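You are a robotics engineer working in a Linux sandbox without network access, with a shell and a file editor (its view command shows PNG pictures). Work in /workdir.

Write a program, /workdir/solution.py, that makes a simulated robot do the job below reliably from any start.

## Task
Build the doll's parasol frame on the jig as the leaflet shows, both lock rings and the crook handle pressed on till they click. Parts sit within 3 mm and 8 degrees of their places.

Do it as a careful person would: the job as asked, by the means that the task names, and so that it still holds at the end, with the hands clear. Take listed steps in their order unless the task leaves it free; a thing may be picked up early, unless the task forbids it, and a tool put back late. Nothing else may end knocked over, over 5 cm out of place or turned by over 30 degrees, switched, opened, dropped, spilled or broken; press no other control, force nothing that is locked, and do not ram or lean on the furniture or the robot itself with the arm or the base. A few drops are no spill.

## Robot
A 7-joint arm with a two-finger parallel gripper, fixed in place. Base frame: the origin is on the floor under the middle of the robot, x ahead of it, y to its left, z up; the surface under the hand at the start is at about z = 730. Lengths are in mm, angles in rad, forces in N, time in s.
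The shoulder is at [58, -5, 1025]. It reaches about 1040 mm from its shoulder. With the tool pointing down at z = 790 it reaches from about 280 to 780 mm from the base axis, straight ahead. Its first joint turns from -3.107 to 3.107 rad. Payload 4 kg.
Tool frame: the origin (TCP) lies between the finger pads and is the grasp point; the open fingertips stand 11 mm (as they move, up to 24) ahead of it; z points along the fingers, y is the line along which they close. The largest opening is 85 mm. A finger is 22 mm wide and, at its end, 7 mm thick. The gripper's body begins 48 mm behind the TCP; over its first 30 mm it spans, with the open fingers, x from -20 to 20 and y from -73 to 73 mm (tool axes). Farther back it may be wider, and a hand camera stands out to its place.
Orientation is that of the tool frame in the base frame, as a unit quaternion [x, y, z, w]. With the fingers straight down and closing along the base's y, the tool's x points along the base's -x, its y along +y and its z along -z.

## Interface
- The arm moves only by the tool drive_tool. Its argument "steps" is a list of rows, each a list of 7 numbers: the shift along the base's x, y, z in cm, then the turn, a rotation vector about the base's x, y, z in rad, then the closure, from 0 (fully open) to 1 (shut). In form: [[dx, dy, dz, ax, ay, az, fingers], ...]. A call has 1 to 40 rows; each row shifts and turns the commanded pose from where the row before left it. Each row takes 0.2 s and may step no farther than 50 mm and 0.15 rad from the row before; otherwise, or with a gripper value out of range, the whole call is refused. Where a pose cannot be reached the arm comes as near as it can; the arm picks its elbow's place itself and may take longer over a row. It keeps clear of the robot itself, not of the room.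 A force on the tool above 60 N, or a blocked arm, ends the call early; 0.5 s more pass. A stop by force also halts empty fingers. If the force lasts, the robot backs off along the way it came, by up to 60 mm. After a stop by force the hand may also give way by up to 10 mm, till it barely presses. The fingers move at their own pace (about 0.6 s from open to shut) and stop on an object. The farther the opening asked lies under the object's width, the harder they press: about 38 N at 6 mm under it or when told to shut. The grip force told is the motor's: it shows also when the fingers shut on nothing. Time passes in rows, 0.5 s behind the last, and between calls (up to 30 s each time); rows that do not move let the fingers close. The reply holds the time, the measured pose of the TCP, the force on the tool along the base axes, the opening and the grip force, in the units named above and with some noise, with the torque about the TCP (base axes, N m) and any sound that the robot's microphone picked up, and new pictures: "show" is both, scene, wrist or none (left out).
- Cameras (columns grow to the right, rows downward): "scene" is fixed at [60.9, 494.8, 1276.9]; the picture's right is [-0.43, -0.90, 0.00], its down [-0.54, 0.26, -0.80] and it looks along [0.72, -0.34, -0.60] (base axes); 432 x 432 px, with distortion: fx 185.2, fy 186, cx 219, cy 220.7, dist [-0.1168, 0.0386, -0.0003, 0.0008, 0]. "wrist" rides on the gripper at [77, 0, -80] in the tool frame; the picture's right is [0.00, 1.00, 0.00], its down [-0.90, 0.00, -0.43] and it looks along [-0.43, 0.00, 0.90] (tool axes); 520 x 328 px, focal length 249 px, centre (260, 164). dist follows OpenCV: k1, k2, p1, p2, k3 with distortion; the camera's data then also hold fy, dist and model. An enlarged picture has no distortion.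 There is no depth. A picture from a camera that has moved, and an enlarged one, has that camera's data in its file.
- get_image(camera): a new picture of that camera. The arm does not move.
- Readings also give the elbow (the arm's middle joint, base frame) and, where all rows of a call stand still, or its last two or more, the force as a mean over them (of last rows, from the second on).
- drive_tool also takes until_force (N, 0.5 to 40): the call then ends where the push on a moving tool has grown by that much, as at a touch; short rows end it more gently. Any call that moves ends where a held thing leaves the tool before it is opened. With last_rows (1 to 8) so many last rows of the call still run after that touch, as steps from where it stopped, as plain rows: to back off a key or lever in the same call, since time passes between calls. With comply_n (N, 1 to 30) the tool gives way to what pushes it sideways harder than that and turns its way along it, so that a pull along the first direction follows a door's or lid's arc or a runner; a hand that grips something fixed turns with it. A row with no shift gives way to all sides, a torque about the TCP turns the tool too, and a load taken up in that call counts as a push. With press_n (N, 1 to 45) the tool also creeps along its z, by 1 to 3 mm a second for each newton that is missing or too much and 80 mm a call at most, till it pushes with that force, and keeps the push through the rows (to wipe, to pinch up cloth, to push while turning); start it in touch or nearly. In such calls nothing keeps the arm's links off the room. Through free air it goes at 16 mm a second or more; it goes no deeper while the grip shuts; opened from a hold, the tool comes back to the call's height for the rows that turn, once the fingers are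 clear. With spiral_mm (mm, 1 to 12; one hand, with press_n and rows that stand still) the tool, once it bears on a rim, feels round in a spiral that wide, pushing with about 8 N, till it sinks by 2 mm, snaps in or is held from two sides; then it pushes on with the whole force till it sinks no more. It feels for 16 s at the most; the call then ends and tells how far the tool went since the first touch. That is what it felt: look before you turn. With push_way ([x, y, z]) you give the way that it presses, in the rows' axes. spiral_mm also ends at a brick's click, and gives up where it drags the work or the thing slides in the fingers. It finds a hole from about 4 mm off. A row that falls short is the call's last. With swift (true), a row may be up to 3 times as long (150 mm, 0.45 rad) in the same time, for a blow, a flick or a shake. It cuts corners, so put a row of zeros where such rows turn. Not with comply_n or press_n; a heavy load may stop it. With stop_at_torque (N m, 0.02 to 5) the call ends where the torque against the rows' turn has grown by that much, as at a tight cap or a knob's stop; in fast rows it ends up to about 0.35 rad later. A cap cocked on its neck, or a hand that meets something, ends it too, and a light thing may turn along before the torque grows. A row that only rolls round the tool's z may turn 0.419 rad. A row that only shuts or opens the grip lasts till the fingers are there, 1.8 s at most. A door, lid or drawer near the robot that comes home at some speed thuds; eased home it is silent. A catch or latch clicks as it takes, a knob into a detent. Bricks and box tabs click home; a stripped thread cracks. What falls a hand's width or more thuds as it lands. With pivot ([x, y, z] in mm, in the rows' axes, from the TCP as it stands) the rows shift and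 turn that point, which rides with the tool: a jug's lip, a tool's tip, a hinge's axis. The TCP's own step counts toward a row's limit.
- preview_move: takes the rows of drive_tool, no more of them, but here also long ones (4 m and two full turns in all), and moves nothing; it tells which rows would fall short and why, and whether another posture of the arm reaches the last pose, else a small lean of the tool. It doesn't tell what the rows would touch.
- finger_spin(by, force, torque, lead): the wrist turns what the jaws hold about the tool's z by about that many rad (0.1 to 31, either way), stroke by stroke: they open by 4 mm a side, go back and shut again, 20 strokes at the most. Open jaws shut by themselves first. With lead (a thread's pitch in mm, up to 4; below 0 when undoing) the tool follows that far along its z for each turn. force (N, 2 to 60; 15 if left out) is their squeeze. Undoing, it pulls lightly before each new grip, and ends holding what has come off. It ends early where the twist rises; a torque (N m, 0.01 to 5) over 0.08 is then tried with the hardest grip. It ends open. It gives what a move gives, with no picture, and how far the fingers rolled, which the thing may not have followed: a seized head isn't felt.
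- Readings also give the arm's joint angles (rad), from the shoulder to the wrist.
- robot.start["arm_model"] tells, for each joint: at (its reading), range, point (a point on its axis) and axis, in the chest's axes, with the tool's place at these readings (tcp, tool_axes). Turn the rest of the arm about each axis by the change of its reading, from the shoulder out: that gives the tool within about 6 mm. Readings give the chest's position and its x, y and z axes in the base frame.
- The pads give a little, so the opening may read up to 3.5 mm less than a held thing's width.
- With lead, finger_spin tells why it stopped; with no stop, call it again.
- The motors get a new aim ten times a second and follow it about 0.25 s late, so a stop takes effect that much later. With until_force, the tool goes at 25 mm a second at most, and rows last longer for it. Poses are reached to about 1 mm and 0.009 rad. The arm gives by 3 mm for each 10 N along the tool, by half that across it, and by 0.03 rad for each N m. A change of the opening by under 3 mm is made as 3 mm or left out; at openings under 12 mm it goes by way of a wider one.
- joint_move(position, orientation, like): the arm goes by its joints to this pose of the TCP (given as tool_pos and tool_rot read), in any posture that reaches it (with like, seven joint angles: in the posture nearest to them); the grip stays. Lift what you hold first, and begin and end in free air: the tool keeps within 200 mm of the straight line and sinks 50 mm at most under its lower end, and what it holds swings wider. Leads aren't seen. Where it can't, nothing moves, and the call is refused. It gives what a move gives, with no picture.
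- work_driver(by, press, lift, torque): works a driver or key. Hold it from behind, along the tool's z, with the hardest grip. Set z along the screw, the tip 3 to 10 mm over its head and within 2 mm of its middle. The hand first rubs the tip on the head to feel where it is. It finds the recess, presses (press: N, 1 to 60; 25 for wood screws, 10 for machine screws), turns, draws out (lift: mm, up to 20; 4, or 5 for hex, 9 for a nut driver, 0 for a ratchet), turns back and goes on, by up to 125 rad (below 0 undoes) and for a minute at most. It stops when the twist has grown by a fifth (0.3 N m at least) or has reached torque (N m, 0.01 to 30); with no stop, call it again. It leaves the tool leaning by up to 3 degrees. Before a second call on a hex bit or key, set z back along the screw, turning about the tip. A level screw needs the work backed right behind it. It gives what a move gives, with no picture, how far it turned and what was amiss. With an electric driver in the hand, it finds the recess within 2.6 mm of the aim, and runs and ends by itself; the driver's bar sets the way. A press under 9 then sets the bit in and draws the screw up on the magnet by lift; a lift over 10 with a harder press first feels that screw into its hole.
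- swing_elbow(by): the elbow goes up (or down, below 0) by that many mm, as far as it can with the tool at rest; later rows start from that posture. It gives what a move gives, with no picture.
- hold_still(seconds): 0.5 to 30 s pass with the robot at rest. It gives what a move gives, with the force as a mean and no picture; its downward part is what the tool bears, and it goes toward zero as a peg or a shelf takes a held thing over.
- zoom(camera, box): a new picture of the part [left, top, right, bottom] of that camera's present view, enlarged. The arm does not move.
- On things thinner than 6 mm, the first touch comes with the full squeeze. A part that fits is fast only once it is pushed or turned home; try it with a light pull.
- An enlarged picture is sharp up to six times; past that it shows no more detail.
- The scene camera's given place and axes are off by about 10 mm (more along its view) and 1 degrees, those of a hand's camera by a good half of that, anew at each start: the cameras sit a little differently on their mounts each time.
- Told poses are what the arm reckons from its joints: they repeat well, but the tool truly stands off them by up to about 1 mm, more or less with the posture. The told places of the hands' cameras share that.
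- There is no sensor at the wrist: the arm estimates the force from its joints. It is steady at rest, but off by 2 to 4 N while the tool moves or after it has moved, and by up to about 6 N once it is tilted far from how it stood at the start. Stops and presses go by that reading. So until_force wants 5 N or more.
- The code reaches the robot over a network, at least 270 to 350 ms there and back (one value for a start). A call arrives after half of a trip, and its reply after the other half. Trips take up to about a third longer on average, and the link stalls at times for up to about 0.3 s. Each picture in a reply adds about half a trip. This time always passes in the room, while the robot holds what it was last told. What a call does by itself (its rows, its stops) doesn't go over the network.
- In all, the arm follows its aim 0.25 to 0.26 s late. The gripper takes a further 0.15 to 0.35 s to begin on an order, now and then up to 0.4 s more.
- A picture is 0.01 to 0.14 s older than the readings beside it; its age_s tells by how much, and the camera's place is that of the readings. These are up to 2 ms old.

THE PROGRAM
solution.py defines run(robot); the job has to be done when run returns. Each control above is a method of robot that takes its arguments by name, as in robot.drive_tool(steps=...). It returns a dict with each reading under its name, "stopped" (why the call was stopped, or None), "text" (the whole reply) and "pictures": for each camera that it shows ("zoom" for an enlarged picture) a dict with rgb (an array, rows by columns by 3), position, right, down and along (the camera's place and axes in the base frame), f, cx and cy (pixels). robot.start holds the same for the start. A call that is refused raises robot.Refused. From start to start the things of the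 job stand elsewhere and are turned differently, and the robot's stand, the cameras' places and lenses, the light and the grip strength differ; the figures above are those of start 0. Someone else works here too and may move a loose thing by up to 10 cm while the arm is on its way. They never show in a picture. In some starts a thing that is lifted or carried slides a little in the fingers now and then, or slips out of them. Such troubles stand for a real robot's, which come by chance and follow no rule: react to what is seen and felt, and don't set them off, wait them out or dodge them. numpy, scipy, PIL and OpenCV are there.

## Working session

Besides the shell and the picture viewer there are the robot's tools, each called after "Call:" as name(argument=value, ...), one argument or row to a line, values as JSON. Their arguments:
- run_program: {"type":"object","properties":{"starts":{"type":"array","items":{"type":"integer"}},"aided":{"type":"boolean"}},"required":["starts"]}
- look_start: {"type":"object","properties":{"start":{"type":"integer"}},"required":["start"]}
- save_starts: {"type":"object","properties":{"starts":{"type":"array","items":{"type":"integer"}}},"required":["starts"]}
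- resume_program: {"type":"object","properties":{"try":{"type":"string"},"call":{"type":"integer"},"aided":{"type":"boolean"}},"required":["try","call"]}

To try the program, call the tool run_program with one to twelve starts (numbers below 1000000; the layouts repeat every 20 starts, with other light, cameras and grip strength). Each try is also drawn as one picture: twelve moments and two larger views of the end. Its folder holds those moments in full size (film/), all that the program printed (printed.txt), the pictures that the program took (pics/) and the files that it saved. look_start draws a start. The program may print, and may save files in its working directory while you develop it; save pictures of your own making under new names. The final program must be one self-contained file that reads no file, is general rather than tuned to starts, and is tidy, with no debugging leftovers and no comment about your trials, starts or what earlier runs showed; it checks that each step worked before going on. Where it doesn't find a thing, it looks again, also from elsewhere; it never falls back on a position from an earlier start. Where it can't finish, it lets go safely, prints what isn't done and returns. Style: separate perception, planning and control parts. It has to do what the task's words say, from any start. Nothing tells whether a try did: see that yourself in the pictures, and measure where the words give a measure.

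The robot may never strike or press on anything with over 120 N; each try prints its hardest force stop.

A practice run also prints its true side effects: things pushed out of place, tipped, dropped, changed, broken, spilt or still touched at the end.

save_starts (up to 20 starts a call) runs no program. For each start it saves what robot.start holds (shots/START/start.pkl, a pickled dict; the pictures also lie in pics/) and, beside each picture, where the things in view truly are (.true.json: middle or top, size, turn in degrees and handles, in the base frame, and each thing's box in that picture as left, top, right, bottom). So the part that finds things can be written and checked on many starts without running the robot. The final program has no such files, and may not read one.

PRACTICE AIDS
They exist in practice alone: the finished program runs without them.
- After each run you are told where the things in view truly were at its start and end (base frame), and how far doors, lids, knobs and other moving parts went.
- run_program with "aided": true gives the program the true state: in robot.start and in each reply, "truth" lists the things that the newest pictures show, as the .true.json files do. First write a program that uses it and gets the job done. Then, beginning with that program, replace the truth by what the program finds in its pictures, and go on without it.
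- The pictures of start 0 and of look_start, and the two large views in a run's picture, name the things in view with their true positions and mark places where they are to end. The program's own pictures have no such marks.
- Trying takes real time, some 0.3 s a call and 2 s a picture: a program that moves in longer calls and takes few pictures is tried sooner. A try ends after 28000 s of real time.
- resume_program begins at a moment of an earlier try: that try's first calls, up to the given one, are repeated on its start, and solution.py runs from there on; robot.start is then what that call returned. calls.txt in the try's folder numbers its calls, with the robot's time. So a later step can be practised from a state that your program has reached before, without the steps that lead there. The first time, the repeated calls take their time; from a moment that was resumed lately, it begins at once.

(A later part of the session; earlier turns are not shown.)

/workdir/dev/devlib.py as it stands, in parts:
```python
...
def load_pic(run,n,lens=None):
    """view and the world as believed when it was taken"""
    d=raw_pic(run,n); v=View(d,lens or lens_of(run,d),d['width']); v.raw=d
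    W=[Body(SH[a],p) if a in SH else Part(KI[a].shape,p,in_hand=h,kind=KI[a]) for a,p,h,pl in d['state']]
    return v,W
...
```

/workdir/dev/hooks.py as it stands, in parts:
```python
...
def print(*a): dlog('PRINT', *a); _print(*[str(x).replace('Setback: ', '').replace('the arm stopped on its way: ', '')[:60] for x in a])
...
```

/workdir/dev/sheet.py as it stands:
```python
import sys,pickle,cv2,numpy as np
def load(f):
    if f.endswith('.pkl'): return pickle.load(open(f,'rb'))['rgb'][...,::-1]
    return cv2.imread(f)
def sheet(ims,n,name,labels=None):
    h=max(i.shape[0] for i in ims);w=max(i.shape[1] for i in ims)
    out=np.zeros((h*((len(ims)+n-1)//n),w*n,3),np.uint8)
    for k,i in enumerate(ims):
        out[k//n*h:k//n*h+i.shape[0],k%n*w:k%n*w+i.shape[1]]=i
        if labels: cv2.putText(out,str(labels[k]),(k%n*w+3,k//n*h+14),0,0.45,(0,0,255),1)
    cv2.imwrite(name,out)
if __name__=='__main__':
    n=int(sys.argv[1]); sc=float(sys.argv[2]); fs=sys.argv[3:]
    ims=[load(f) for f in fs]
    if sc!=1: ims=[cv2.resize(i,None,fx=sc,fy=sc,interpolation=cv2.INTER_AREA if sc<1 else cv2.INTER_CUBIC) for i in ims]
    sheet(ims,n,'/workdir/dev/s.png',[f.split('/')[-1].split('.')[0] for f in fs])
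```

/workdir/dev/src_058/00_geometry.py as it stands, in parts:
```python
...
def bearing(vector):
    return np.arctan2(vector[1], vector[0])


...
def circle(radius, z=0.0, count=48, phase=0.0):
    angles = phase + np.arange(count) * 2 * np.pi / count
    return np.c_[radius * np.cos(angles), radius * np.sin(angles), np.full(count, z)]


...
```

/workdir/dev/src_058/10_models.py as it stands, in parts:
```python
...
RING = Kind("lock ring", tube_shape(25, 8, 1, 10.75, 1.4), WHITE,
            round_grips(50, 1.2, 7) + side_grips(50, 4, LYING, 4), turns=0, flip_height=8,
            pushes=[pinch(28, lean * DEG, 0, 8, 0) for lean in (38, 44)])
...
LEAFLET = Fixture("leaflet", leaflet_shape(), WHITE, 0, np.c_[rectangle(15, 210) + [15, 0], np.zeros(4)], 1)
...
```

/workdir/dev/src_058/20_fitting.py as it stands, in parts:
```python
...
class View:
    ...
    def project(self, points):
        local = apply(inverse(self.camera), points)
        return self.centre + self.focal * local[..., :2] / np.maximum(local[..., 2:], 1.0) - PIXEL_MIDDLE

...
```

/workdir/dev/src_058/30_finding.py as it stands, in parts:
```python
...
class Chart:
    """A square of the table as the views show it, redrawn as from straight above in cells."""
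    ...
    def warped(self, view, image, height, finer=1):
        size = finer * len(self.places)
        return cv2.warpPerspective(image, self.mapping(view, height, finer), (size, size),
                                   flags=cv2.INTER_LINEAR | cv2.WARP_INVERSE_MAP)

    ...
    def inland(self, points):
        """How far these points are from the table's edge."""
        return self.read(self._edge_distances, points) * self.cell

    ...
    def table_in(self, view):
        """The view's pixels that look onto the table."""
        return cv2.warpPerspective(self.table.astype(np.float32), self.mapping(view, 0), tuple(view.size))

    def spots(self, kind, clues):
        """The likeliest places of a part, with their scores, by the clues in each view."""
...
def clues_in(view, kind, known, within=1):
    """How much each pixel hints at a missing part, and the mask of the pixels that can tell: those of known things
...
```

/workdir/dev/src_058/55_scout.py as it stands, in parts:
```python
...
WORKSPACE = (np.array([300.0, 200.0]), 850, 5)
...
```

```bash
cd /workdir && cat src/60_job.py
```

```text
# ======================================================================================
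# Control: taking and placing parts
# ======================================================================================

TOUCH, LIGHT_TOUCH = 8.0, 5.0
ARM_STIFFNESS, PAD_GIVE = 1.8, 0.1  # N per mm, mm per N
REST_HEIGHT = 25.0
TOPPLING = 103 * DEG
DITHER = ((0, 0), (0, 0), (-1, 0), (1, 0), (0, 1), (0, -1))


class Handler(Scout):
    """Takes parts, measures how they sit in the hand, and sets them down."""

    def __init__(self, arm):
        super().__init__(arm)
        self.grip, self.dithers, self.failures = None, iter(()), []

    def lose(self, part, reason):
        """Forgets where the part is."""
        self.forget(part)
        return Setback(f"the {part.kind.name} {reason}")

    def check_hold(self):
        if self.held and (self.arm.slipped or self.arm.opening < max(self.grip.width - 4, 0.5 * self.grip.width)):
            raise self.lose(self.held, "slipped out of the fingers")

    def take(self, part, way):
        """Grips the part and gets it out from where it lies."""
        arm, grip = self.arm, way.grip
        arm.ask_opening(grip.opening)
        self.travel(way.path)
        part.pose = way.pose
        if not follow_up(part, arm.picture(apply(part.pose, part.shape.corners), 8), self.things()):
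            raise self.lose(part, "isn't where it was")
        if apart(part.kind, part.pose, way.pose) > 4.5:
            self.recheck(part)
            raise Setback(f"the {part.kind.name} has shifted")
        hover, tool = approach(raised(part.pose @ grip.pose, -grip.sink))
        arm.move(hover, 10)
        self.failures.append(way.path[1])
        touched = arm.drive(along([hover, tool], 5)[1:] + [tool], until_force=TOUCH)
        if touched and gap(arm.pose, tool)[0] > 2 + 2 * grip.sink:
            self.withdraw()
            raise self.lose(part, "or something near it was in the fingers' way")
        arm.squeeze(min(option.width for option in (grip, grip.settled) if option))
        grip = min(filter(None, (grip, grip.settled)), key=lambda option: abs(option.width - arm.opening))
        if abs(arm.opening - grip.width + 0.3) > 1.1 + 0.04 * grip.width:
            arm.set_opening(way.grip.opening)
            self.withdraw()
            raise self.lose(part, "doesn't sit in the fingers as it should")
        part.pose, part.in_hand = inverse(grip.pose), True
        self.grip, self.dithers, self.failures = grip, iter(DITHER), []
        for pose in shifted(arm.aim, way.exit)[1:]:
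            arm.move(pose, 10)

    def drag(self, part):
        """Drags a part that can't be gripped to where there is more room, and sees how it lies there."""
        arm, way = self.arm, plan_drag(part, self.things(part), self.arm.joints, self.failures, self.chart)
        if way is None:
            raise self.lose(part, "lies where it can't be gripped")
        hover, start, end = way.path
        arm.ask_opening(0)
        self.travel(way.path)
        self.failures.append(start)
        arm.drive(along([hover, raised(start, -3)], 4)[1:], until_force=LIGHT_TOUCH)
        first, stroke = arm.aim, along([arm.aim, end @ inverse(start) @ arm.aim], 4)
        for piece in ([first] * 3, *(stroke[k:k + 3] for k in range(1, len(stroke), 3))):
            stopped = arm.drive(piece, press_n=LIGHT_TOUCH, push_way=[0, 0, -1], until_force=2 * TOUCH)
            if stopped or abs(arm.pose[2, 3] - start[2, 3]) > 3.5:  # The fingertips are caught, or have slid off.
                break
        arm.aim, part.pose = arm.pose, shift(*(arm.pose - first)[:2, 3]) @ part.pose
        self.withdraw()
        self.find_again(part, "isn't where it was dragged to")

    def find_again(self, part, reason):
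        setback = self.lose(part, reason)
        if not self.identify(part.kind, apply(part.pose, part.kind.marks)):
            raise setback

    def sight(self, marks=()):
        """Measures how the part sits in the hand. Returns the jig as the same picture shows it."""
        part = self.held
        view = self.arm.picture(np.vstack([apply(self.arm.aim @ part.pose, part.shape.corners), *marks]), 4)
        part.pose = inverse(self.grip.pose)
        part.pose = follow_in_hand(part, view, self.things(), self.grip.width)
        self.grip = replace(self.grip, pose=inverse(part.pose))
        jig = Body(JIG.shape, self.jig.pose, LOCAL_SLACK)
        fit([view], [part, jig], self.things(self.jig), 1.2 * view.scale_at(view.tool[:3, 3]))
        return jig

    def way_down(self, poses, height):
        """How to lower the held part, as it now sits in the hand, into one of the poses."""
        grip = Grip(inverse(self.held.pose), self.grip.width, 0, self.grip.play)
        return way_to_leave(poses, height, grip, Obstacles(self.things()), self.arm.joints)

    def lower(self, tool, tight=(), past=2.0):
        """Goes straight down past a tool pose until it feels a touch. Returns how high above the pose it ended."""
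        heights = [self.arm.aim[2, 3] - tool[2, 3]]
        self.arm.move(raised(tool, heights[0]), 10)
        self.check_hold()
        while heights[-1] > -past:
            slow = any(-2 < heights[-1] - level < 6 for level in (*tight, 0))
            heights.append(max(heights[-1] - (1.3 if slow else 5), -past))
        self.arm.drive([raised(tool, height) for height in heights[1:]], until_force=TOUCH)
        self.check_hold()
        return self.arm.pose[2, 3] - tool[2, 3]

    def release(self, tool, pose):
        """Opens the fingers at this tool pose, where the part has the given pose, and draws them off."""
        part = self.held
        self.arm.drive(along([self.arm.aim, tool], 5)[1:] + [tool])
        self.arm.set_opening(self.grip.opening)
        part.pose, part.in_hand = pose, False

    def withdraw(self):
        """Draws the hand off: upwards or, if something is in that way, back along the fingers."""
        arm, obstacles, hand = self.arm, Obstacles(self.things()), hand_bodies(self.arm.opening)
        goals = approach(arm.aim)[0], arm.aim @ shift(z=-HOVER)
        arm.move(max(goals, key=lambda goal: obstacles.room_on(along([arm.aim, goal], 4), hand, 0)), 15)

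    def resting_places(self, part):
        for poses, suits in resting_places(part.kind, self.chart, self.fixtures, self.things(part)):
            yield part.kind.with_twins(poses), suits

    def set_down(self, preferred=()):
        """Sets the held part down, in a preferred pose or where else it can be taken anew, and sees how it lies."""
        part = self.held
        for poses in itertools.chain([preferred], (poses for poses, _ in self.resting_places(part))):
            way = self.way_down(poses, REST_HEIGHT)
            if way:
                break
        else:
            self.let_go()
            raise Setback(f"the {part.kind.name} had no good place to rest")
        self.travel(way.path)
        self.sight()
        tool = way.pose @ inverse(part.pose)
        self.release(raised(tool, max(self.lower(tool), 0)), way.pose)
        self.withdraw()
        if min(tilt_of(way.pose @ twin) for twin in part.kind.twins) > 5 * DEG:
            self.find_again(part, "isn't where it was set down")

    def rest_anew(self, pickup, places):
        """Moves a part to the first of these sets of resting places that it can be taken to, if there is one."""
        for poses, suits in places:
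            way = pickup.way_to(poses, REST_HEIGHT, suits)
            if way:
                self.take(pickup.part, way)
                self.set_down(poses)
                return True
        return False

    def turn_over(self, ring):
        """Lays a ring on the table, then stands it on its edge, leaning so far that it falls on its other face."""
        others, leaning = self.things(ring), RING.resting(turn_y(-TOPPLING))
        free = free_places(self.chart, others, 3 * RING.radius)
        on_edge = [([place @ leaning for place in places], None) for places in free]
        for places in (self.resting_places(ring), on_edge):
            self.rest_anew(Pickup(ring, others, self.arm.joints, self.failures), places)

    def let_go(self):
        """Lays whatever the fingers hold on the bare table."""
        arm = self.arm
        places = next(iter(free_places(self.chart, self.things(), 50)), None)
        if places is None:
            raise Setback("there is no room on the table")
        tools = [raised(place, 28) @ tool_axes(0) for place in places]
        tool = min(tools, key=lambda tool: easiest_posture(tool, arm.joints)[0])
        self.travel([raised(tool, 90), tool])
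        arm.drive(along([arm.aim, tool], 4)[1:], until_force=TOUCH)
        arm.set_opening(arm.opening + 15)
        self.last_seen = arm.pose[:3, 3]
        if self.held:
            self.forget(self.held)
        self.withdraw()


# ======================================================================================
# The job
# ======================================================================================

ATTEMPTS = 8
SEATED, NEARLY_SEATED = 2.5, 4.5
RING_CATCH = 3.0  # A lock ring that stops higher than this rests on something other than its catch.


@dataclass(eq=False)
class Step:
    """A part's place on the jig: how high above it the part is lined up, at which heights its way down gets tight,
    how far above it the part may stop and yet be got there, whether it must be pressed home till it clicks,
    and along how many ribs it may point."""
    kind: Kind
    place: np.ndarray
    height: float
    tight: tuple = ()
    leeway: float = SEATED
    clicks: bool = False
    directions: int = 1


def on_stick(kind, z, tight, gap_above=7.0, **manner):
    return Step(kind, shift(z=z), STICK_TOP + gap_above - z, tuple(level - z for level in tight), **manner)


def spokes(kind, z, slope):
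    place = shift(PIN_RADIUS, 0, z) @ turn_y(slope)
    return [Step(kind, turn_z(k * SIXTH) @ place, 22.0, (7,), NEARLY_SEATED) for k in range(6)]


LEAFLET_STEPS = [
    on_stick(NOTCH, 34, (200, 170)),
    *spokes(RIB, 44.5, 0.3 * DEG),
    on_stick(RING, 48.5, (58,), leeway=NEARLY_SEATED, clicks=True),
    on_stick(SLEEVE, 58, (200, 170)),
    on_stick(RUNNER, 80, (200, 170)),
    *spokes(STRETCHER, 90.5, 28 * DEG),
    on_stick(RING, 94.5, (124,), leeway=NEARLY_SEATED, clicks=True),
    on_stick(CUP, 160, (190,)),
    on_stick(COLLAR, 173, (200,), gap_above=14),
    on_stick(CROOK, 184, (200,), gap_above=20, leeway=10, clicks=True, directions=6),
]


class Builder(Handler):
    """Works through the leaflet's steps."""

    @property
    def left(self):
        return [step for step in LEAFLET_STEPS if step not in self.done]

    def loose(self, kind):
        """The parts of a kind that are still to be placed; first those that have strayed, as they may be in the way."""
        parts = [part for part in self.parts if part.kind is kind and part not in self.done.values()]
        return sorted(parts, key=lambda part: (not part.stray, norm(part.middle[:2] - SHOULDER[:2])))

    def goals(self, step):
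        """The poses in which a part fills the step's place, that of the leaflet first.
        A rod's pin follows its hub's slot."""
        goal = self.jig.pose @ step.place
        if isinstance(step.kind, Rod):
            hub = next(part for part in self.done.values() if part.kind is (NOTCH if step.kind is RIB else RUNNER))
            aside = PIN_RADIUS * wrap(yaw_of(hub.pose) - yaw_of(goal), SIXTH)
            goal = goal @ shift(y=aside) @ turn_z(-aside / (118 if step.kind is RIB else 84))
        return [goal @ turn_z(k * SIXTH) @ twin for k in range(step.directions) for twin in step.kind.twins]

    def fetch(self, step):
        """Takes a part for the step with a grip that lets it be put in its place, by way of other grips if need be."""
        for _ in range(5):
            parts = self.loose(step.kind)
            if not parts:
                raise Setback(f"no {step.kind.name} is to be seen")
            for part, play in itertools.product(parts, (12, 6)):
                pickup = Pickup(part, self.things(part), self.arm.joints, self.failures, play)
                way = pickup.way_to(self.goals(step), step.height, lambda grip: grip.settled is None)
                if way:
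                    return self.take(part, way)
                if self.rest_anew(pickup, self.resting_places(part)):
                    break
            else:
                self.drag(parts[0])
        raise Setback(f"no good grip on the {step.kind.name} was found")

    def put(self, step):
        """Lines the held part up over its place and seats it there."""
        part, tracked = self.held, False
        marks = circle(140, 40, 6) if isinstance(step.kind, Rod) else circle(6, STICK_TOP - 12, 4)
        for dither in self.dithers:
            goals = self.goals(step)
            way = self.way_down(goals[:len(part.kind.twins)], step.height) or self.way_down(goals, step.height)
            if way is None:
                break
            self.travel(way.path)
            jig = self.sight([apply(self.jig.pose, marks)])
            offset = jig.pose @ inverse(self.jig.pose)
            tool = offset @ way.pose @ shift(*dither) @ inverse(part.pose)
            off, askew = gap(tool, way.path[1])
            if tracked or (jig.score > FIXTURE_SCORE and gap(jig.pose, self.jig.pose)[0] < 1.7):
                if off > 4 or askew > 3 * DEG:
                    continue
                if self.seat(step, tool, way.pose):
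                    return self.check_place(step, part, offset)
                self.arm.move(raised(self.arm.aim, (tool - self.arm.aim)[2, 3] + step.height), 10)
            if not tracked:
                self.track_jig()
                tracked = True
        self.set_down()
        raise Setback(f"the {part.kind.name} wouldn't go into its place")

    def seat(self, step, tool, pose):
        """Lowers the held part into its place, presses it if it is to click and the grip is firm, and lets it go.
        Tells whether it got there. If it hasn't clicked, it is left there to be pushed home with the fingertips."""
        arm, part = self.arm, self.held
        above = self.lower(tool, step.tight)
        if above > min(step.leeway, NEARLY_SEATED) and not isinstance(step.kind, Rod):
            tool = shift(*(arm.pose - tool)[:2, 3]) @ tool  # A chamfer may have led it aside: go on from there.
            above = self.lower(tool, step.tight)
        pressing = step.clicks and self.grip.firm and above < NEARLY_SEATED
        home = self.press(tool) if pressing else not step.clicks
        if above > (RING_CATCH if step.kind is RING and not home else step.leeway):
            return False
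        self.release(arm.aim if pressing else raised(tool, max(above - 0.5, 0)), pose)
        if home:
            self.done[step], arm.clicked = part, False
        self.withdraw()
        if pressing and "pop" in arm.heard:
            raise self.lose(part, "has come off again")
        return True

    def press(self, tool):
        """Pushes down, harder each time, until there has been a click.
        As the fingers may slide, they ease off where they end."""
        arm = self.arm
        for force in (27, 34, 40):
            depths = np.arange((tool - arm.aim)[2, 3] + 1, force / ARM_STIFFNESS + 3, 1.5)
            arm.drive([raised(tool, -depth) for depth in depths], until_force=force)
            eased = raised(arm.pose, PAD_GIVE * max(arm.reply["force"][2], 0))
            arm.drive(along([arm.aim, eased], 5)[1:] + [eased])
            if arm.clicked:
                return True
            self.check_hold()
        return False

    def check_place(self, step, part, offset):
        there, pose = self.shows([self.arm.picture(apply(part.pose, part.shape.corners))], part, offset @ part.pose)
        if not (there or (step.clicks and step in self.done) or self.recheck(part)):
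            raise Setback(f"the {part.kind.name} didn't stay in its place")
        if there and part.kind.turns > 1:
            part.pose = part.pose @ turn_z(wrap(yaw_of(pose) - yaw_of(part.pose)))

    def finish_in_place(self, step):
        """Sees whether parts have got to their places already; pushes one home that is there but hasn't clicked."""
        for part in self.loose(step.kind):
            if step.clicks:
                goal = min(self.goals(step), key=lambda goal: gap(goal, part.pose)[1])
                above = (part.pose - goal)[2, 3]
                if above < 12 and apart(part.kind, part.pose, raised(goal, above)) < 3:
                    return self.push_home(step, part, goal)
            else:
                for other in self.left:
                    if other.kind is part.kind and apart(part.kind, part.pose, self.goals(other)[0]) < 3:
                        self.done[other] = part

    def push_home(self, step, part, goal):
        """Presses a part home with the fingertips.
        A lock ring looks the same either way up, but catches only one way."""
        way = way_to_push(part.kind, goal, Obstacles(self.things(part)), self.arm.joints)
        if way is None:
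            return
        self.travel(way.path)
        self.arm.set_opening(way.grip.width)
        self.lower(way.path[1])
        if self.press(way.path[1]):
            self.done[step], part.pose, self.arm.clicked = part, goal, False
        self.withdraw()
        self.check_place(step, part, np.eye(4))
        if step.kind is RING and step not in self.done:
            self.turn_over(part)
            raise Setback("the lock ring went home without a click")

    def inspect(self):
        """Makes sure that the rods which a lock ring is about to hold are all in their places."""
        step = self.left[0]
        self.review(self.track_jig())
        if self.left[0] is not step:
            raise Setback(f"a {self.left[0].kind.name} is out of its place")

    def advance(self):
        """Does the first step that isn't done."""
        if not self.left:
            return
        step = self.left[0]
        if not self.held and step.kind is RING:
            self.inspect()
        if not self.held:
            self.finish_in_place(step)
        if step not in self.done:
            if not self.held:
                self.fetch(step)
            self.put(step)

    def look_in_place(self):
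        """Sees whether a missing part has fallen into the place that it was meant for."""
        for step in self.left[:1]:
            if step.kind in self.missing():
                self.admit(self.examine(Part(step.kind.shape, self.goals(step)[0], kind=step.kind), True))

    def recover(self):
        """Gets clear after a setback, and finds what has gone missing."""
        arm = self.arm
        with contextlib.suppress(Setback):
            self.check_hold()
        caught = arm.gripping and not self.held
        if caught and Obstacles(self.things()).room_on([arm.pose], hand_bodies(arm.asked_opening)[:1], 4) < 4:
            arm.set_opening(self.grip.opening)  # The fingers may have shut on the stick, or on whatever else is there.
        if arm.cramped:
            self.relax()
        elif arm.aim[2, 3] < TABLE_Z + 300:
            arm.move(raised(arm.aim, 30), 10)
        if self.parts and not self.held:
            if arm.gripping and arm.opening > arm.asked_opening + 1.5:
                self.let_go()
            if self.last_seen is not None and norm((self.last_seen - self.jig.pose[:3, 3])[:2]) < 220:
                self.track_jig()
                self.look_in_place()
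            self.find_missing(self.last_seen)

    def persist(self, action):
        """Does something; after a setback, recovers and tries it again."""
        for attempt in range(ATTEMPTS):
            try:
                if attempt:
                    self.recover()
                return action()
            except Setback as setback:
                reason = setback
                print(f"Setback: {reason}")
        raise Impasse(reason)

    def build(self):
        self.persist(self.survey)
        for _ in range(2 * len(LEAFLET_STEPS)):
            self.persist(self.advance)

    def stand_clear(self):
        """Empties the hand and takes it away from all things."""
        with contextlib.suppress(Setback):
            self.check_hold()
        with contextlib.suppress(Setback):
            if self.held:
                self.let_go()
        with contextlib.suppress(Setback):
            self.arm.move(raised(self.arm.aim, 60))


def run(robot):
    builder = Builder(Arm(robot))
    try:
        builder.build()
    except Exception as reason:
        print(f"Stopped: {reason}")
    builder.stand_clear()
    print("Not done: " + ", ".join(step.kind.name for step in builder.left) if builder.left else "The frame is built.")
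```

```bash
cd /workdir && cat dev/ev.sh; cat dev/hooks.py | head -120; grep -n -i "spot\|overview\|search\|identify" runs/058_start224/log.txt | head -50 | cut -c1-200
```

```text
#!/bin/bash
# ev.sh run from to : key events with line numbers
grep -n "PRINT\|=====\|locate\|polish\|forget\|>> take\|>> release\|lower ended\|let_go\|DROP\|push\|overview\|recheck\|set_down\|Traceback\|held thing\|False" runs/$1/log.txt | awk -F: -v a=${2:-0} -v b=${3:-99999} '$1>=a && $1<=b' | sed 's/  */ /g; s/\[ /[/g; s/>> advance =========//; s/>> //; s/Setback: //; s/cpu [0-9.]* //; s/\. / /g; s/\.\]/]/g; s/-0 /0 /g' | grep -v "^[0-9]*:!!.*Setback\|^[0-9]*:!! [a-z_]*: [a-z]" | cut -c1-${W:-135}


# ---------------- dev hooks ----------------
import pickle, time, sys
np.set_printoptions(precision=2, suppress=True, linewidth=200)
_log = open('log.txt', 'a', buffering=1)
def dlog(*a): _log.write(' '.join(map(str, a)) + '\n')
def D6(a, b): return twist_between(a, b) * [1, 1, 1, 57.3, 57.3, 57.3]
class Spy:
    def __init__(s, robot): s._r = robot; s.n = 0; s.t = 0; s.truth = None
    def __getattr__(s, name):
        f = getattr(s._r, name)
        if name in ('start', 'Refused'): return f
        def g(**kw):
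            try: r = f(**kw); s.n += 1
            except s._r.Refused as e:
                dlog('  REFUSED', name, e, np.array(kw.get('like', []))); raise
            s.truth = r.get('truth')
            if 'tool_pos' in r:
                known = ('time', 'tool_pos', 'tool_rot', 'force', 'moment', 'width', 'gripper_force', 'joint angles', 'elbow', 'chest', 'stopped in')
                extra = [l for l in r['text'].split('\n') if l and not l.startswith(known) and not l.startswith(('truth', 'joints allow', 'mean force'))]
                st = kw.get('steps'); s.t = r['time']
                top = ' up%.0f' % (10 * np.cumsum(np.array(st)[:, 2]).max()) if st else ''
                dlog('  #%d %.1fs %s%s%s %s pos %s F %s w %.1f %s %s' % (s.n, r['time'], name, len(st) if st else '', top, {k: v for k, v in kw.items() if k not in ('steps', 'position', 'orientation', 'like')} or '', np.array(r['tool_pos']), np.array(r['force']), r['width'], (r['stopped'] or '').split(';')[0], ' | '.join(extra)[:200]))
                if name != 'drive_tool' or 'out of reach' in r['text']: dlog('      joints', np.array(r['joint angles']), 'like', np.array(kw.get('like', [])), 'mast %.0f' % mast_distance(np.array([r['elbow']]))[0])
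            return r
        return g
_fit = fit; _nfit = [0]
def _name(b):
    if getattr(b, 'kind', None): return b.kind.name.replace(' ', '')
    return {id(f.shape): f.name.replace(' ', '') for f in [*FIXTURES, *KIT]}.get(id(b.shape), 'body')
def _draw(v, bodies, others):
    im = (255 * (v.rgb[..., ::-1] / 255.) ** 0.75).astype(np.uint8).copy()
    for b in bodies:
        pts, px, n = v.edge_samples(b, [*bodies, *others], 4)
        if not len(pts): continue
        w, s = v.steps(px, n, 3); ok = (s * np.exp(-0.5 * w ** 2)).max(1) > 0.3
        for p, o in zip(np.round(px).astype(int), ok): im[p[1], p[0]] = (0, 255, 0) if o else (255, 0, 255)
    return im
def _save(views, bodies, others, caller):
    for k, v in enumerate(views):
        cv2.imwrite('f%03d%s_%s_%s.jpg' % (_nfit[0], 'abcdefghijklmnop'[k] if len(views) > 1 else '', caller, _name(bodies[0])), _draw(v, bodies, [o for o in others if o not in bodies]), [1, 92])
def fit(views, bodies, others=(), *a, **kw):
    caller = sys._getframe(1).f_code.co_name
    before = [b.pose for b in bodies]; out = _fit(views, bodies, others, *a, **kw)
    if caller in ('best_fit', 'judge', 'follow_in_hand'): return out
    _nfit[0] += 1
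    dlog('fit%d %s' % (_nfit[0], caller), *['%s %.2f d %s' % (_name(b), b.score, D6(p, b.pose)) for b, p in zip(bodies, before)])
    if caller == 'sight': dlog('    in hand off grip', D6(inverse(BUILDER[0].grip.pose), bodies[0].pose))
    if kw.get('lens_slack') is not None: dlog('  lens', D6(np.eye(4), views[0].lens.pose), 'told', D6(NOMINAL_MOUNT, views[0].lens.told))
    _save(views, bodies, others, caller)
    return out
_judge = judge; _trials = []
def judge(part, views, others, reach):
    caller = sys._getframe(1).f_code.co_name; before = part.pose
    w = _judge(part, views, others, reach)
    if caller in ('best_trial', 'follow_up'): _trials.append((w, part)); return w
    if caller == 'shows': caller = sys._getframe(2).f_code.co_name
    _nfit[0] += 1
    dlog('fit%d %s %s worth %.2f edge %.2f d %s' % (_nfit[0], caller, _name(part), w, part.score, D6(before, part.pose)))
    if caller != 'review' or w < 0.7: _save(views, [part], others, caller)
    return w
_locate = locate
def locate(kind, views, place, others):
    _trials.clear(); t = time.process_time(); p = _locate(kind, views, place, others); _nfit[0] += 1
    _trials.sort(key=lambda t: -t[0]); b = p or _trials[0][1]
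    dlog('fit%d locate %s %s mid %s up %s cpu %.1f |' % (_nfit[0], kind.name, 'FOUND' if p else 'none', b.middle, b.pose[2, :3], time.process_time() - t), *['%.2f/%.2f/%.0f%s' % (w, t.score, apart(kind, t.pose, b.pose), '*' * (t is p)) for w, t in _trials[:6]])
    _save(views, [b], others, 'locate')
    return p
_follow_up = follow_up
def follow_up(part, view, others):
    _trials.clear(); before = part.pose; ok = _follow_up(part, view, others); _nfit[0] += 1
    dlog('fit%d take %s %s d %s |' % (_nfit[0], _name(part), ok, D6(before, part.pose)), *['%.2f' % w for w, t in _trials])
    _save([view], [part], others, 'take')
    return ok
_polish = polish
def polish(part, views, others):
    _trials.clear(); t = time.process_time(); p = _polish(part, views, others); _nfit[0] += 1
    _trials.sort(key=lambda t: -t[0]); b = p or _trials[0][1]
    dlog('fit%d polish %s %s mid %s up %s moved %.0f cpu %.1f |' % (_nfit[0], part.kind.name, 'FOUND' if p else 'none', b.middle, b.pose[2, :3], apart(b.kind, b.pose, part.pose), time.process_time() - t), *['%.2f/%.2f' % (w, t.score) for w, t in _trials[:1]], 'rival', *['%.2f/%.0f' % (w, apart(b.kind, t.pose, b.pose)) for w, t in _trials if apart(b.kind, t.pose, b.pose) > 3][:2])
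    _save(views, [b], others, 'polish')
    return p
_best_fit = best_fit
def best_fit(views, body, poses, others, reach):
    caller = sys._getframe(1).f_code.co_name
    T = _best_fit(views, body, poses, others, reach)
    dlog('  best %s %s %.2f d %s |' % (caller, _name(body), body.score, D6(poses[len(poses) // 2 if len(poses) > 9 else 0], body.pose)), *['%.2f' % t.score for t in T[:6]])
    return T
_picture = Arm.picture; _npic = [0]
def _pic(self, *a, **kw):
    aim = self.aim; v = _picture(self, *a, **kw); _npic[0] += 1
    dlog('  pic%d #%d zoom %.1f view-aim %s q %s' % (_npic[0], self.robot.n, v.focal / 249.1, v.tool[:3, 3] - aim[:3, 3], self.joints))
    B = BUILDER[0]; done = {id(p): LEAFLET_STEPS.index(s) for s, p in B.done.items()}
    state = [(_name(b), b.pose, b.in_hand, done.get(id(b))) for b in [*B.fixtures.values(), *B.parts]]
    cam = v.tool @ v.mount; L = self.lens
    pickle.dump(dict(png=cv2.imencode('.png', v.rgb)[1], f=v.focal, cx=v.centre[0], cy=v.centre[1], position=cam[:3, 3], right=cam[:3, 0], down=cam[:3, 1], along=cam[:3, 2], width=self.opening, lens=(L.pose, np.median(L.told_places, 0), None), state=state, call=self.robot.n, truth=self.robot.truth, grip=B.grip and (B.grip.pose, B.grip.width, B.grip.play), asked=self.asked_opening), open('v%03d.pkl' % _npic[0], 'wb'))
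    return v
Arm.picture = _pic
BUILDER = [None]
_init = Builder.__init__
def _binit(self, arm):
    BUILDER[0] = self; arm.robot = Spy(arm.robot); _init(self, arm)
Builder.__init__ = _binit
def _wrap(cls, name, describe):
    f = getattr(cls, name)
    def g(self, *a, **kw):
        t = time.process_time(); d = describe(self, *a, **kw)
        if d is not None: dlog('>> %s %s' % (name, d))
        try: r = f(self, *a, **kw)
        except Exception as e:
            if not hasattr(e, 'told'): e.told = dlog('!! %s: %s' % (name, e if isinstance(e, (Setback, Impasse)) else __import__('traceback').format_exc()))
            raise
        if name in ('lower', 'press'): dlog('<< %s ended %.1f %s' % (name, r, self.arm.clicked))
        if name == 'advance' and d: dlog('<< advance cpu %.1f' % (time.process_time() - t))
        return r
    setattr(cls, name, g)
def _grip(g): return 'w %.1f at %s z %s cost %.1f%s' % (g.width, g.pose[:3, 3].round(), g.pose[:3, 2], g.cost, ' askew' * bool(g.settled))
_wrap(Builder, 'advance', lambda s: '========== %d %s' % (LEAFLET_STEPS.index(s.left[0]), s.left[0].kind.name) if s.left else None)
_wrap(Builder, 'take', lambda s, p, w, **k: '%s at %s up %s %s waycost %.1f%s' % (p.kind.name, p.middle.round(), p.pose[2, :3], _grip(w.grip), w.cost, ' EXIT %s' % w.exit[1].round() if len(w.exit) > 1 else ''))
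for _n in ('set_down', 'recover', 'overview', 'inspect', 'let_go', 'track_jig', 'recheck', 'drag', 'turn_over', 'push_home'): _wrap(Builder, _n, lambda s, *a, **k: '')
1:>> overview 
37:>> identify notch [[380.0, 105.0, 748.0]]
46:>> identify runner [[455.0, 25.0, 741.0]]
55:>> identify tip cup [[575.0, 45.0, 741.0]]
306:>> identify lock ring [[332.0, 428.0, 755.0]]
315:>> identify lock ring [[341.0, 389.0, 755.0]]
326:>> identify stretcher [[152.0, 539.0, 763.0], [75.0, 495.0, 752.0]]
335:>> overview 
346:>> identify lock ring [[280.0, 375.0, 755.0]]
352:>> identify lock ring [[270.0, 415.0, 755.0]]
457:>> identify runner [[447.0, 10.0, 734.0]]
468:>> identify lock ring [[279.0, 289.0, 853.0]]
477:>> identify lock ring [[489.0, -35.0, 734.0]]
483:>> overview 
496:!! overview: the arm stopped on its way: out of reach
511:>> identify lock ring [[396.0, 289.0, 790.0]]
517:>> identify lock ring [[339.0, 289.0, 804.0]]
523:>> overview 
534:>> identify lock ring [[315.0, 365.0, 748.0]]
543:>> identify lock ring [[565.0, 70.0, 804.0]]
549:>> identify lock ring [[270.0, 410.0, 748.0]]
558:>> identify lock ring [[345.0, 395.0, 748.0]]
763:>> identify lock ring [[198.0, 268.0, 825.0]]
769:>> identify lock ring [[444.0, 289.0, 839.0]]
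775:>> overview 
788:>> identify lock ring [[95.0, 445.0, 755.0]]
920:>> identify lock ring [[615.0, -50.0, 755.0]]
```

```bash
cd /workdir && sed -n 285,360p runs/058_start224/log.txt | grep -v "^  #\|joints" | cut -c1-150; echo ......; sed -n 445,570p runs/058_start224/log.txt | grep -v "^  #\|joints" | cut -c1-130
```

```text
  pic52 #168 zoom 1.0 view-aim [ 0.6   0.03 -0.03] q [ 1.09  0.75  0.16  1.1  -0.18  1.46 -0.41]
  pic53 #170 zoom 1.0 view-aim [0.19 0.19 0.37] q [ 1.27  0.55  0.5   1.53 -0.48  1.1  -1.67]
fit51 track_slab board 0.79 d [ 0.11 -1.81 -0.09  0.    0.    0.  ]
fit52 track_slab rack 0.72 d [ 1.61 -0.4  -0.67  0.    0.    0.  ]
fit53 review rib worth 1.03 edge 0.80 d [ 0.09 -1.62 -0.96 -3.55 -0.35 -0.05]
fit54 review rib worth 1.09 edge 0.83 d [-0.64  0.   -0.2   1.05 -0.26  0.12]
fit55 review rib worth 1.01 edge 0.73 d [ 0.28  1.04 -0.05  3.59 -0.12 -0.19]
fit56 review rib worth 1.05 edge 0.79 d [ 0.88  0.87  0.5   2.48 -0.37  0.11]
fit57 review rib worth 1.03 edge 0.77 d [ 1.52  0.37 -0.07  0.69 -0.38  0.13]
fit58 review rib worth 0.98 edge 0.74 d [-1.11 -0.48  0.14  0.49 -0.2   0.32]
fit59 review stretcher worth 0.49 edge 0.40 d [-0.3   0.5   1.22 -0.3   0.84 -2.11]
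>> recheck 
  pic54 #172 zoom 3.1 view-aim [ 0.31 -0.02 -0.07] q [ 1.49  0.67  0.25  1.62 -0.56  0.87 -1.46]
  pic55 #174 zoom 3.1 view-aim [0.27 1.19 0.06] q [ 1.46  0.81 -0.27  1.34  0.45  1.21  0.75]
fit60 polish stretcher none mid [ 95.98 505.98 752.04] up [-0.22  0.86 -0.46] moved 27 cpu 4.0 | 0.62/0.43 rival 0.61/3 0.34/6
>> forget stretcher [108. 523. 755.]
fit61 review stretcher worth 0.83 edge 0.62 d [ 0.65  0.53 -1.54 -0.27 -0.53  0.14]
fit62 review stretcher worth 0.77 edge 0.61 d [ 0.19  0.11 -0.85 -0.35 -0.06  0.07]
>> identify lock ring [[332.0, 428.0, 755.0]]
  pic56 #176 zoom 2.3 view-aim [ 0.67  1.14 -1.24] q [ 0.98  0.93  0.04  1.05 -0.09  1.52 -0.14]
  pic57 #178 zoom 2.3 view-aim [-0.84  0.48  0.62] q [ 0.73  0.72 -0.38  1.51  0.31  0.97  1.67]
fit63 locate lock ring FOUND mid [348.4  403.92 754.78] up [ 0.88 -0.    0.47] cpu 1.6 | 0.48/0.40/0* 0.41/0.37/57 0.38/0.26/27 0.35/0.31/80 0.34/0.23
  pic58 #180 zoom 2.5 view-aim [ 0.99 -0.29 -0.84] q [ 0.55  0.82 -0.73  1.49  0.6   1.05  2.77]
fit64 polish lock ring none mid [347.1  407.67 754.82] up [0.96 0.02 0.28] moved 8 cpu 1.5 | 0.40/0.31 rival 0.37/8 0.36/9
>> identify lock ring [[341.0, 389.0, 755.0]]
  pic59 #183 zoom 2.3 view-aim [-0.07 -0.25  0.18] q [ 0.86  0.6  -0.14  1.69  0.21  0.79  2.28]
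  pic60 #185 zoom 2.3 view-aim [-0.33  0.94  0.35] q [ 1.07  0.59  0.25  1.72 -0.16  0.86  1.07]
fit65 locate lock ring FOUND mid [308.85 369.98 758.87] up [ 0.77 -0.    0.64] cpu 1.9 | 0.54/0.45/60 0.52/0.25/0* 0.52/0.43/65 0.49/0.40/55 0.48/0.39
  pic61 #187 zoom 2.5 view-aim [-0.1  -1.09 -1.09] q [ 1.02  0.71  0.7   1.84 -1.    1.25 -0.58]
fit66 polish lock ring none mid [309.73 372.74 758.49] up [ 0.83 -0.09  0.55] moved 6 cpu 2.1 | 0.45/0.28 rival 0.45/12 0.44/4
>> identify stretcher [[152.0, 539.0, 763.0], [75.0, 495.0, 752.0]]
  pic62 #189 zoom 2.8 view-aim [-1.36  0.07  0.  ] q [1.64 0.84 0.18 1.26 0.02 1.29 0.58]
  pic63 #191 zoom 2.8 view-aim [0.08 0.52 0.11] q [ 1.85  0.69  0.75  1.77 -0.93  0.86 -1.67]
fit67 locate stretcher FOUND mid [111.86 516.19 755.16] up [0.   0.01 1.  ] cpu 1.2 | 1.06/0.81/0* 1.06/0.81/0 0.92/0.69/7 0.91/0.69/7 0.90/0.66/7 0.9
  pic64 #193 zoom 3.1 view-aim [ 0.17  0.21 -0.22] q [ 1.77  0.7   0.67  1.72 -0.88  0.92 -1.45]
fit68 polish stretcher FOUND mid [111.79 516.1  755.06] up [0.   0.02 1.  ] moved 0 cpu 4.4 | 1.09/0.81 rival 0.97/89 0.97/89
>> overview 
  pic65 #195 zoom 1.0 view-aim [-1.47  0.83  0.25] q [ 1.27  0.45 -0.46  1.08 -0.24  1.64  1.53]
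  pic66 #197 zoom 1.0 view-aim [-0.74  0.59  0.43] q [ 0.89  0.36 -0.3   1.19 -0.33  1.63  1.63]
  pic67 #199 zoom 1.0 view-aim [-0.63  0.15 -0.21] q [ 0.5   0.3  -0.14  1.26 -0.39  1.65  1.72]
  pic68 #201 zoom 1.0 view-aim [0.33 0.59 0.43] q [ 0.18  0.28  0.1   1.29 -0.45  1.7   1.83]
  pic69 #203 zoom 1.0 view-aim [-0.07  0.25  0.21] q [-0.19  0.28  0.28  1.29 -0.49  1.74  1.93]
>> identify lock ring [[280.0, 375.0, 755.0]]
  pic70 #205 zoom 2.3 view-aim [-0.28  0.2  -0.48] q [ 1.05  0.46 -0.29  2.07  0.84  0.61  1.4 ]
  pic71 #207 zoom 2.3 view-aim [0.48 0.21 0.27] q [ 0.9   0.51 -0.14  1.88  0.12  0.78  0.72]
fit69 locate lock ring none mid [247.26 389.53 755.18] up [0.99 0.   0.1 ] cpu 1.6 | 0.48/0.31/0 0.38/0.32/10 0.33/0.24/74 0.30/0.22/63 0.29/0.24/63 0
>> identify lock ring [[270.0, 415.0, 755.0]]
  pic72 #209 zoom 2.3 view-aim [-0.04  0.89  0.71] q [ 1.    0.45 -0.05  2.04 -0.04  0.51  0.29]
  pic73 #211 zoom 2.3 view-aim [ 0.73 -0.5  -0.09] q [ 1.13  0.59 -0.22  1.75  0.53  0.88  1.21]
fit70 locate lock ring FOUND mid [295.92 381.18 755.47] up [0.99 0.03 0.17] cpu 1.6 | 0.64/0.37/0* 0.50/0.32/44 0.50/0.41/92 0.47/0.30/70 0.44/0.26/46
  pic74 #213 zoom 2.5 view-aim [-0.66 -0.88 -0.34] q [ 0.86  0.56  0.39  2.01 -1.03  0.92 -0.79]
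fit71 polish lock ring none mid [288.13 383.93 754.9 ] up [ 0.89  0.02 -0.46] moved 20 cpu 1.6 | 0.61/0.35 rival 0.58/12 0.57/12
......
  pic84 #258 zoom 1.0 view-aim [ 0.16 -0.68  0.28] q [ 0.52  0.45  0.65  1.71 -0.28  1.18  0.21]
  pic85 #260 zoom 1.0 view-aim [-0.09 -0.32 -0.29] q [0.48 0.36 0.3  1.8  0.07 1.03 1.33]
  pic86 #262 zoom 1.0 view-aim [-2.04 -2.11 -0.17] q [ 1.19  0.6   1.62  2.08 -0.78  1.06 -2.36]
fit90 track_slab board 0.71 d [ 0.52  0.15 -0.73  0.    0.    0.  ]
fit91 track_slab rack 0.42 d [ 0.17 -0.01  0.01  0.    0.    0.  ]
  best track_slab rack 0.57 d [  4.86 -31.06   0.     0.     0.    -1.64] | 0.54 0.54 0.55 0.47 0.53 0.56
fit92 review collar worth 0.88 edge 0.55 d [ 0.89 -0.49 -1.93 -0.44 -4.51 -0.  ]
fit93 review crookhandle worth 0.99 edge 0.71 d [ 0.69 -0.29 -1.78 -0.78  0.52  1.33]
fit94 review tipcup worth 1.09 edge 0.77 d [-0.63 -0.64 -0.59  0.77  2.38  0.  ]
>> identify runner [[447.0, 10.0, 734.0]]
  pic87 #265 zoom 2.0 view-aim [ 0.05 -0.48 -0.01] q [ 0.36  0.47  0.5   2.04 -0.5   0.67 -1.88]
  pic88 #267 zoom 2.0 view-aim [ 0.48 -1.19  0.11] q [-0.07  0.59  0.07  1.78 -0.24  1.01 -0.49]
fit95 locate runner FOUND mid [446.96   9.78 752.06] up [ 0. -0.  1.] cpu 3.3 | 1.05/0.74/0* 1.05/0.73/0 0.66/0.43/10 0.63/0.33/10
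  pic89 #269 zoom 2.2 view-aim [0.01 0.04 0.45] q [ 0.02  0.58 -0.2   1.75  0.3   1.09  0.41]
fit96 polish runner FOUND mid [447.02   9.55 752.04] up [-0. -0.  1.] moved 0 cpu 3.4 | 1.04/0.72 rival 0.66/6 0.65/7
>> identify lock ring [[279.0, 289.0, 853.0]]
  pic90 #271 zoom 2.3 view-aim [-0.46  0.37  0.03] q [ 0.64  0.28 -0.33  1.86  0.03  1.1  -0.71]
  pic91 #273 zoom 2.3 view-aim [-0.16 -0.5   0.44] q [ 0.64  0.15 -0.08  2.04 -0.31  0.85 -1.84]
fit97 locate lock ring FOUND mid [284.13 286.24 829.96] up [ 0.98  0.   -0.19] cpu 1.8 | 0.48/0.47/0* 0.44/0.37/43 0.25/0.19/65 0.
  pic92 #275 zoom 2.5 view-aim [0.64 0.75 0.  ] q [ 0.63  0.47 -0.62  1.76  0.45  1.26  0.41]
fit98 polish lock ring none mid [283.17 289.68 820.84] up [ 0.98 -0.   -0.2 ] moved 10 cpu 1.6 | 0.29/0.26 rival 0.29/4 0.28/3
>> identify lock ring [[489.0, -35.0, 734.0]]
  pic93 #277 zoom 2.3 view-aim [ 0.66 -0.58  0.41] q [-0.16  0.58 -0.12  1.81  0.09  0.85  0.  ]
  pic94 #279 zoom 2.3 view-aim [ 0.82 -0.51 -0.36] q [-0.13  0.61 -0.35  1.85  0.64  0.87  0.94]
fit99 locate lock ring none mid [512.72 -69.24 772.1 ] up [ 0.87 -0.    0.49] cpu 1.8 | 0.42/0.30/0 0.38/0.23/38 0.32/0.18/27 0.32
>> overview 
  pic95 #281 zoom 1.0 view-aim [ 0.11 -0.55 -0.15] q [-0.73  0.7  -0.58  0.67 -0.08  1.85  1.55]
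  pic96 #283 zoom 1.0 view-aim [ 0.32 -0.25 -0.1 ] q [-0.3   0.69 -0.69  0.73 -0.01  1.8   1.47]
  pic97 #285 zoom 1.0 view-aim [-0.48 -0.43  0.12] q [ 0.18  0.72 -0.74  0.69  0.04  1.8   1.41]
  pic98 #287 zoom 1.0 view-aim [0.3  0.47 0.05] q [ 0.69  0.79 -0.77  0.56  0.1   1.85  1.36]
  pic99 #289 zoom 1.0 view-aim [-0.62 -0.34  0.16] q [ 1.22  0.88 -0.77  0.35  0.15  1.94  1.36]
!! overview: the arm stopped on its way: out of reach
PRINT Setback: the arm stopped on its way: out of reach
>> recover 
  pic100 #294 zoom 1.0 view-aim [ 1.57 -0.67  1.06] q [-0.12  0.42 -0.38  1.71  0.23  1.13  0.45]
  pic101 #296 zoom 1.0 view-aim [0.53 0.45 1.06] q [-0.08  0.44 -0.06  1.67 -0.1   1.16 -0.72]
  pic102 #298 zoom 1.0 view-aim [-0.14  0.75  1.37] q [ 0.15  0.22  0.25  2.   -0.26  0.83 -2.11]
fit100 track_slab board 0.79 d [ 0.79  0.2  -0.71  0.    0.    0.  ]
fit101 track_slab rack 0.00 d [0. 0. 0. 0. 0. 0.]
fit102 review collar worth 0.90 edge 0.57 d [ 1.04  0.18 -1.4  -0.2  -4.58  0.  ]
fit103 review tipcup worth 1.07 edge 0.74 d [ 0.45 -0.37 -1.48  0.02 -0.05  0.  ]
fit104 review runner worth 1.01 edge 0.69 d [ 0.1  -0.26 -0.41  0.27  0.09 -0.05]
>> identify lock ring [[396.0, 289.0, 790.0]]
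  pic103 #300 zoom 2.3 view-aim [-0.09  0.21 -0.12] q [ 0.9   0.47  0.27  1.79 -0.2   0.8  -2.89]
  pic104 #302 zoom 2.3 view-aim [ 0.27 -0.25  0.4 ] q [ 0.36  0.54 -0.25  1.71 -0.18  0.97 -1.25]
fit105 locate lock ring none mid [395.97 301.86 771.52] up [ 1.   -0.    0.01] cpu 1.6 | 0.35/0.31/0 0.32/0.29/74 0.31/0.27/6 0.31
>> identify lock ring [[339.0, 289.0, 804.0]]
  pic105 #304 zoom 2.3 view-aim [ 0.64 -0.58  0.35] q [ 0.49  0.44 -0.4   1.83  0.11  0.98 -0.93]
  pic106 #306 zoom 2.3 view-aim [-0.69 -0.26 -0.23] q [ 0.55  0.3  -0.1   2.05 -0.32  0.65 -1.97]
fit106 locate lock ring none mid [292.62 324.88 789.42] up [ 0.92 -0.01  0.4 ] cpu 2.0 | 0.32/0.31/0 0.31/0.30/32 0.25/0.24/81 0.2
>> overview 
  pic107 #308 zoom 1.0 view-aim [ 0.    0.57 -0.82] q [-0.63  0.52 -0.6   1.02 -0.16  1.7   1.59]
  pic108 #310 zoom 1.0 view-aim [0.04 0.12 0.4 ] q [-0.19  0.54 -0.71  1.01 -0.1   1.68  1.5 ]
  pic109 #312 zoom 1.0 view-aim [-0.43  0.03  0.19] q [ 0.28  0.58 -0.8   0.97 -0.03  1.67  1.41]
  pic110 #314 zoom 1.0 view-aim [-0.14  0.13 -0.1 ] q [ 0.78  0.66 -0.86  0.86  0.06  1.71  1.35]
  pic111 #316 zoom 1.0 view-aim [-0.31 -0.53 -0.17] q [ 1.27  0.73 -0.89  0.73  0.13  1.76  1.32]
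>> identify lock ring [[315.0, 365.0, 748.0]]
  pic112 #318 zoom 2.3 view-aim [0.09 0.44 0.23] q [ 0.39  0.89 -0.83  1.5   0.55  1.15  2.09]
  pic113 #322 zoom 2.3 view-aim [-0.9   1.69  0.03] q [ 0.96  0.64  0.62  1.99 -1.1   1.06 -0.68]
fit107 locate lock ring none mid [292.29 399.97 754.73] up [ 0.95 -0.01  0.3 ] cpu 1.9 | 0.60/0.43/0 0.49/0.32/23 0.44/0.36/7 0.43
>> identify lock ring [[565.0, 70.0, 804.0]]
  pic114 #324 zoom 2.3 view-aim [-0.07  0.21 -0.04] q [ 0.52  0.69  0.67  1.46 -0.42  1.25  0.21]
  pic115 #326 zoom 2.3 view-aim [0.15 0.66 0.52] q [0.5  0.66 0.36 1.44 0.06 1.14 1.34]
fit108 locate lock ring none mid [559.99 100.93 791.24] up [ 0.93 -0.    0.37] cpu 1.9 | 0.28/0.25/0 0.17/0.16/22 0.16/0.14/33 0.1
>> identify lock ring [[270.0, 410.0, 748.0]]
  pic116 #328 zoom 2.3 view-aim [0.71 0.12 0.2 ] q [1.38 0.65 0.06 1.68 0.39 0.96 1.04]
  pic117 #332 zoom 2.3 view-aim [-0.55 -0.71 -0.19] q [ 0.79  0.53 -0.67  2.32  1.78  0.59  0.96]
fit109 locate lock ring none mid [307.64 400.16 766.64] up [0.61 0.05 0.79] cpu 2.0 | 0.44/0.27/0 0.36/0.24/44 0.35/0.17/88 0.34/0
>> identify lock ring [[345.0, 395.0, 748.0]]
  pic118 #334 zoom 2.3 view-aim [ 0.27 -0.9   0.12] q [ 0.48  0.58 -0.48  1.9   0.28  0.61  0.48]
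  pic119 #336 zoom 2.3 view-aim [ 0.24 -0.98  0.12] q [ 0.51  0.8  -0.15  1.48 -0.42  1.14 -0.91]
fit110 locate lock ring none mid [313.2  414.41 754.96] up [0.97 0.   0.25] cpu 1.3 | 0.44/0.35/0 0.40/0.31/72 0.40/0.31/65 0.39/0
>> advance ========== 9 runner
>> take runner at [447.  10. 752.] up [-0. -0.  1.] w 21.0 at [18.  0. 47.] z [-0.71 -0.   -0.71] cost 1.7 waycost 0.3
  pic120 #338 zoom 2.4 view-aim [-0.37 -0.71 -0.57] q [-0.33  0.97  0.    1.43 -0.41  1.45 -0.39]
fit111 take runner True d [-0.32  0.02 -0.16 -0.1  -0.16  0.14] | 1.12
```

```bash
cd /workdir/dev && cat > t66.py <<'E'
from devlib import *
run='058_start224'
tiles=[]
for pics in (range(65,70),range(107,112)):
    vs=[load_pic(run,n) for n in pics]; views=[v for v,_ in vs]; W=vs[-1][1]
    chart=Chart(views,*WORKSPACE)
    known=[b for b in W if (isinstance(b,Part) and not b.in_hand) or b.shape is LEAFLET.shape]
    clues=[clues_in(v,RING,known,chart.table_in(v)) for v in views]
    print([(round(float(s),3),p.round().tolist()) for s,p in chart.spots(RING,clues)], 'inland',chart.inland(np.array([[96,443,740.]])))
    print([v.project(np.array([[96,443,740.]]))[0].round() for v in views], [np.degrees(bearing(v.eye)).round() for v in views])
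    cov=sum(chart.warped(v,m,0) for v,m in zip(views,chart.masks))
    im=np.dstack([np.clip(cov*60,0,255),chart.table*120,chart.table*0]).astype(np.uint8)
    c=((np.array([96,443])-chart.places[0,0])/chart.cell).astype(int); cv2.circle(im,tuple(c.tolist()),5,(0,0,255),1)
    c=((np.array([0,0])-chart.places[0,0])/chart.cell).astype(int); cv2.circle(im,tuple(c.tolist()),5,(255,255,255),1)
    tiles.append(cv2.resize(im,None,fx=1.5,fy=1.5))
cv2.imwrite('s.png',np.hstack(tiles))
E
python3 t66.py
```

```text
[(0.439, [105.0, 440.0, 748.0]), (0.355, [280.0, 375.0, 755.0]), (0.333, [320.0, 365.0, 755.0]), (0.317, [270.0, 415.0, 755.0]), (0.204, [335.0, 430.0, 755.0]), (0.137, [300.0, 450.0, 755.0]), (0.132, [355.0, 395.0, 755.0]), (0.132, [210.0, 495.0, 783.0])] inland [80.07]
[array([240., 251.]), array([249., 155.]), array([218.,  64.]), array([149.,  -7.]), array([ 57., -41.])] [np.float64(101.0), np.float64(76.0), np.float64(50.0), np.float64(26.0), np.float64(0.0)]
[(0.472, [95.0, 440.0, 734.0]), (0.369, [270.0, 410.0, 748.0]), (0.368, [315.0, 365.0, 748.0]), (0.338, [345.0, 395.0, 748.0]), (0.286, [300.0, 440.0, 748.0]), (0.258, [275.0, 370.0, 748.0]), (0.193, [340.0, 435.0, 748.0]), (0.171, [565.0, 75.0, 811.0])] inland [80.07]
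[array([ 25., -41.]), array([119.,  -3.]), array([185.,  66.]), array([216., 158.]), array([205., 256.])] [np.float64(1.0), np.float64(26.0), np.float64(51.0), np.float64(76.0), np.float64(101.0)]
```

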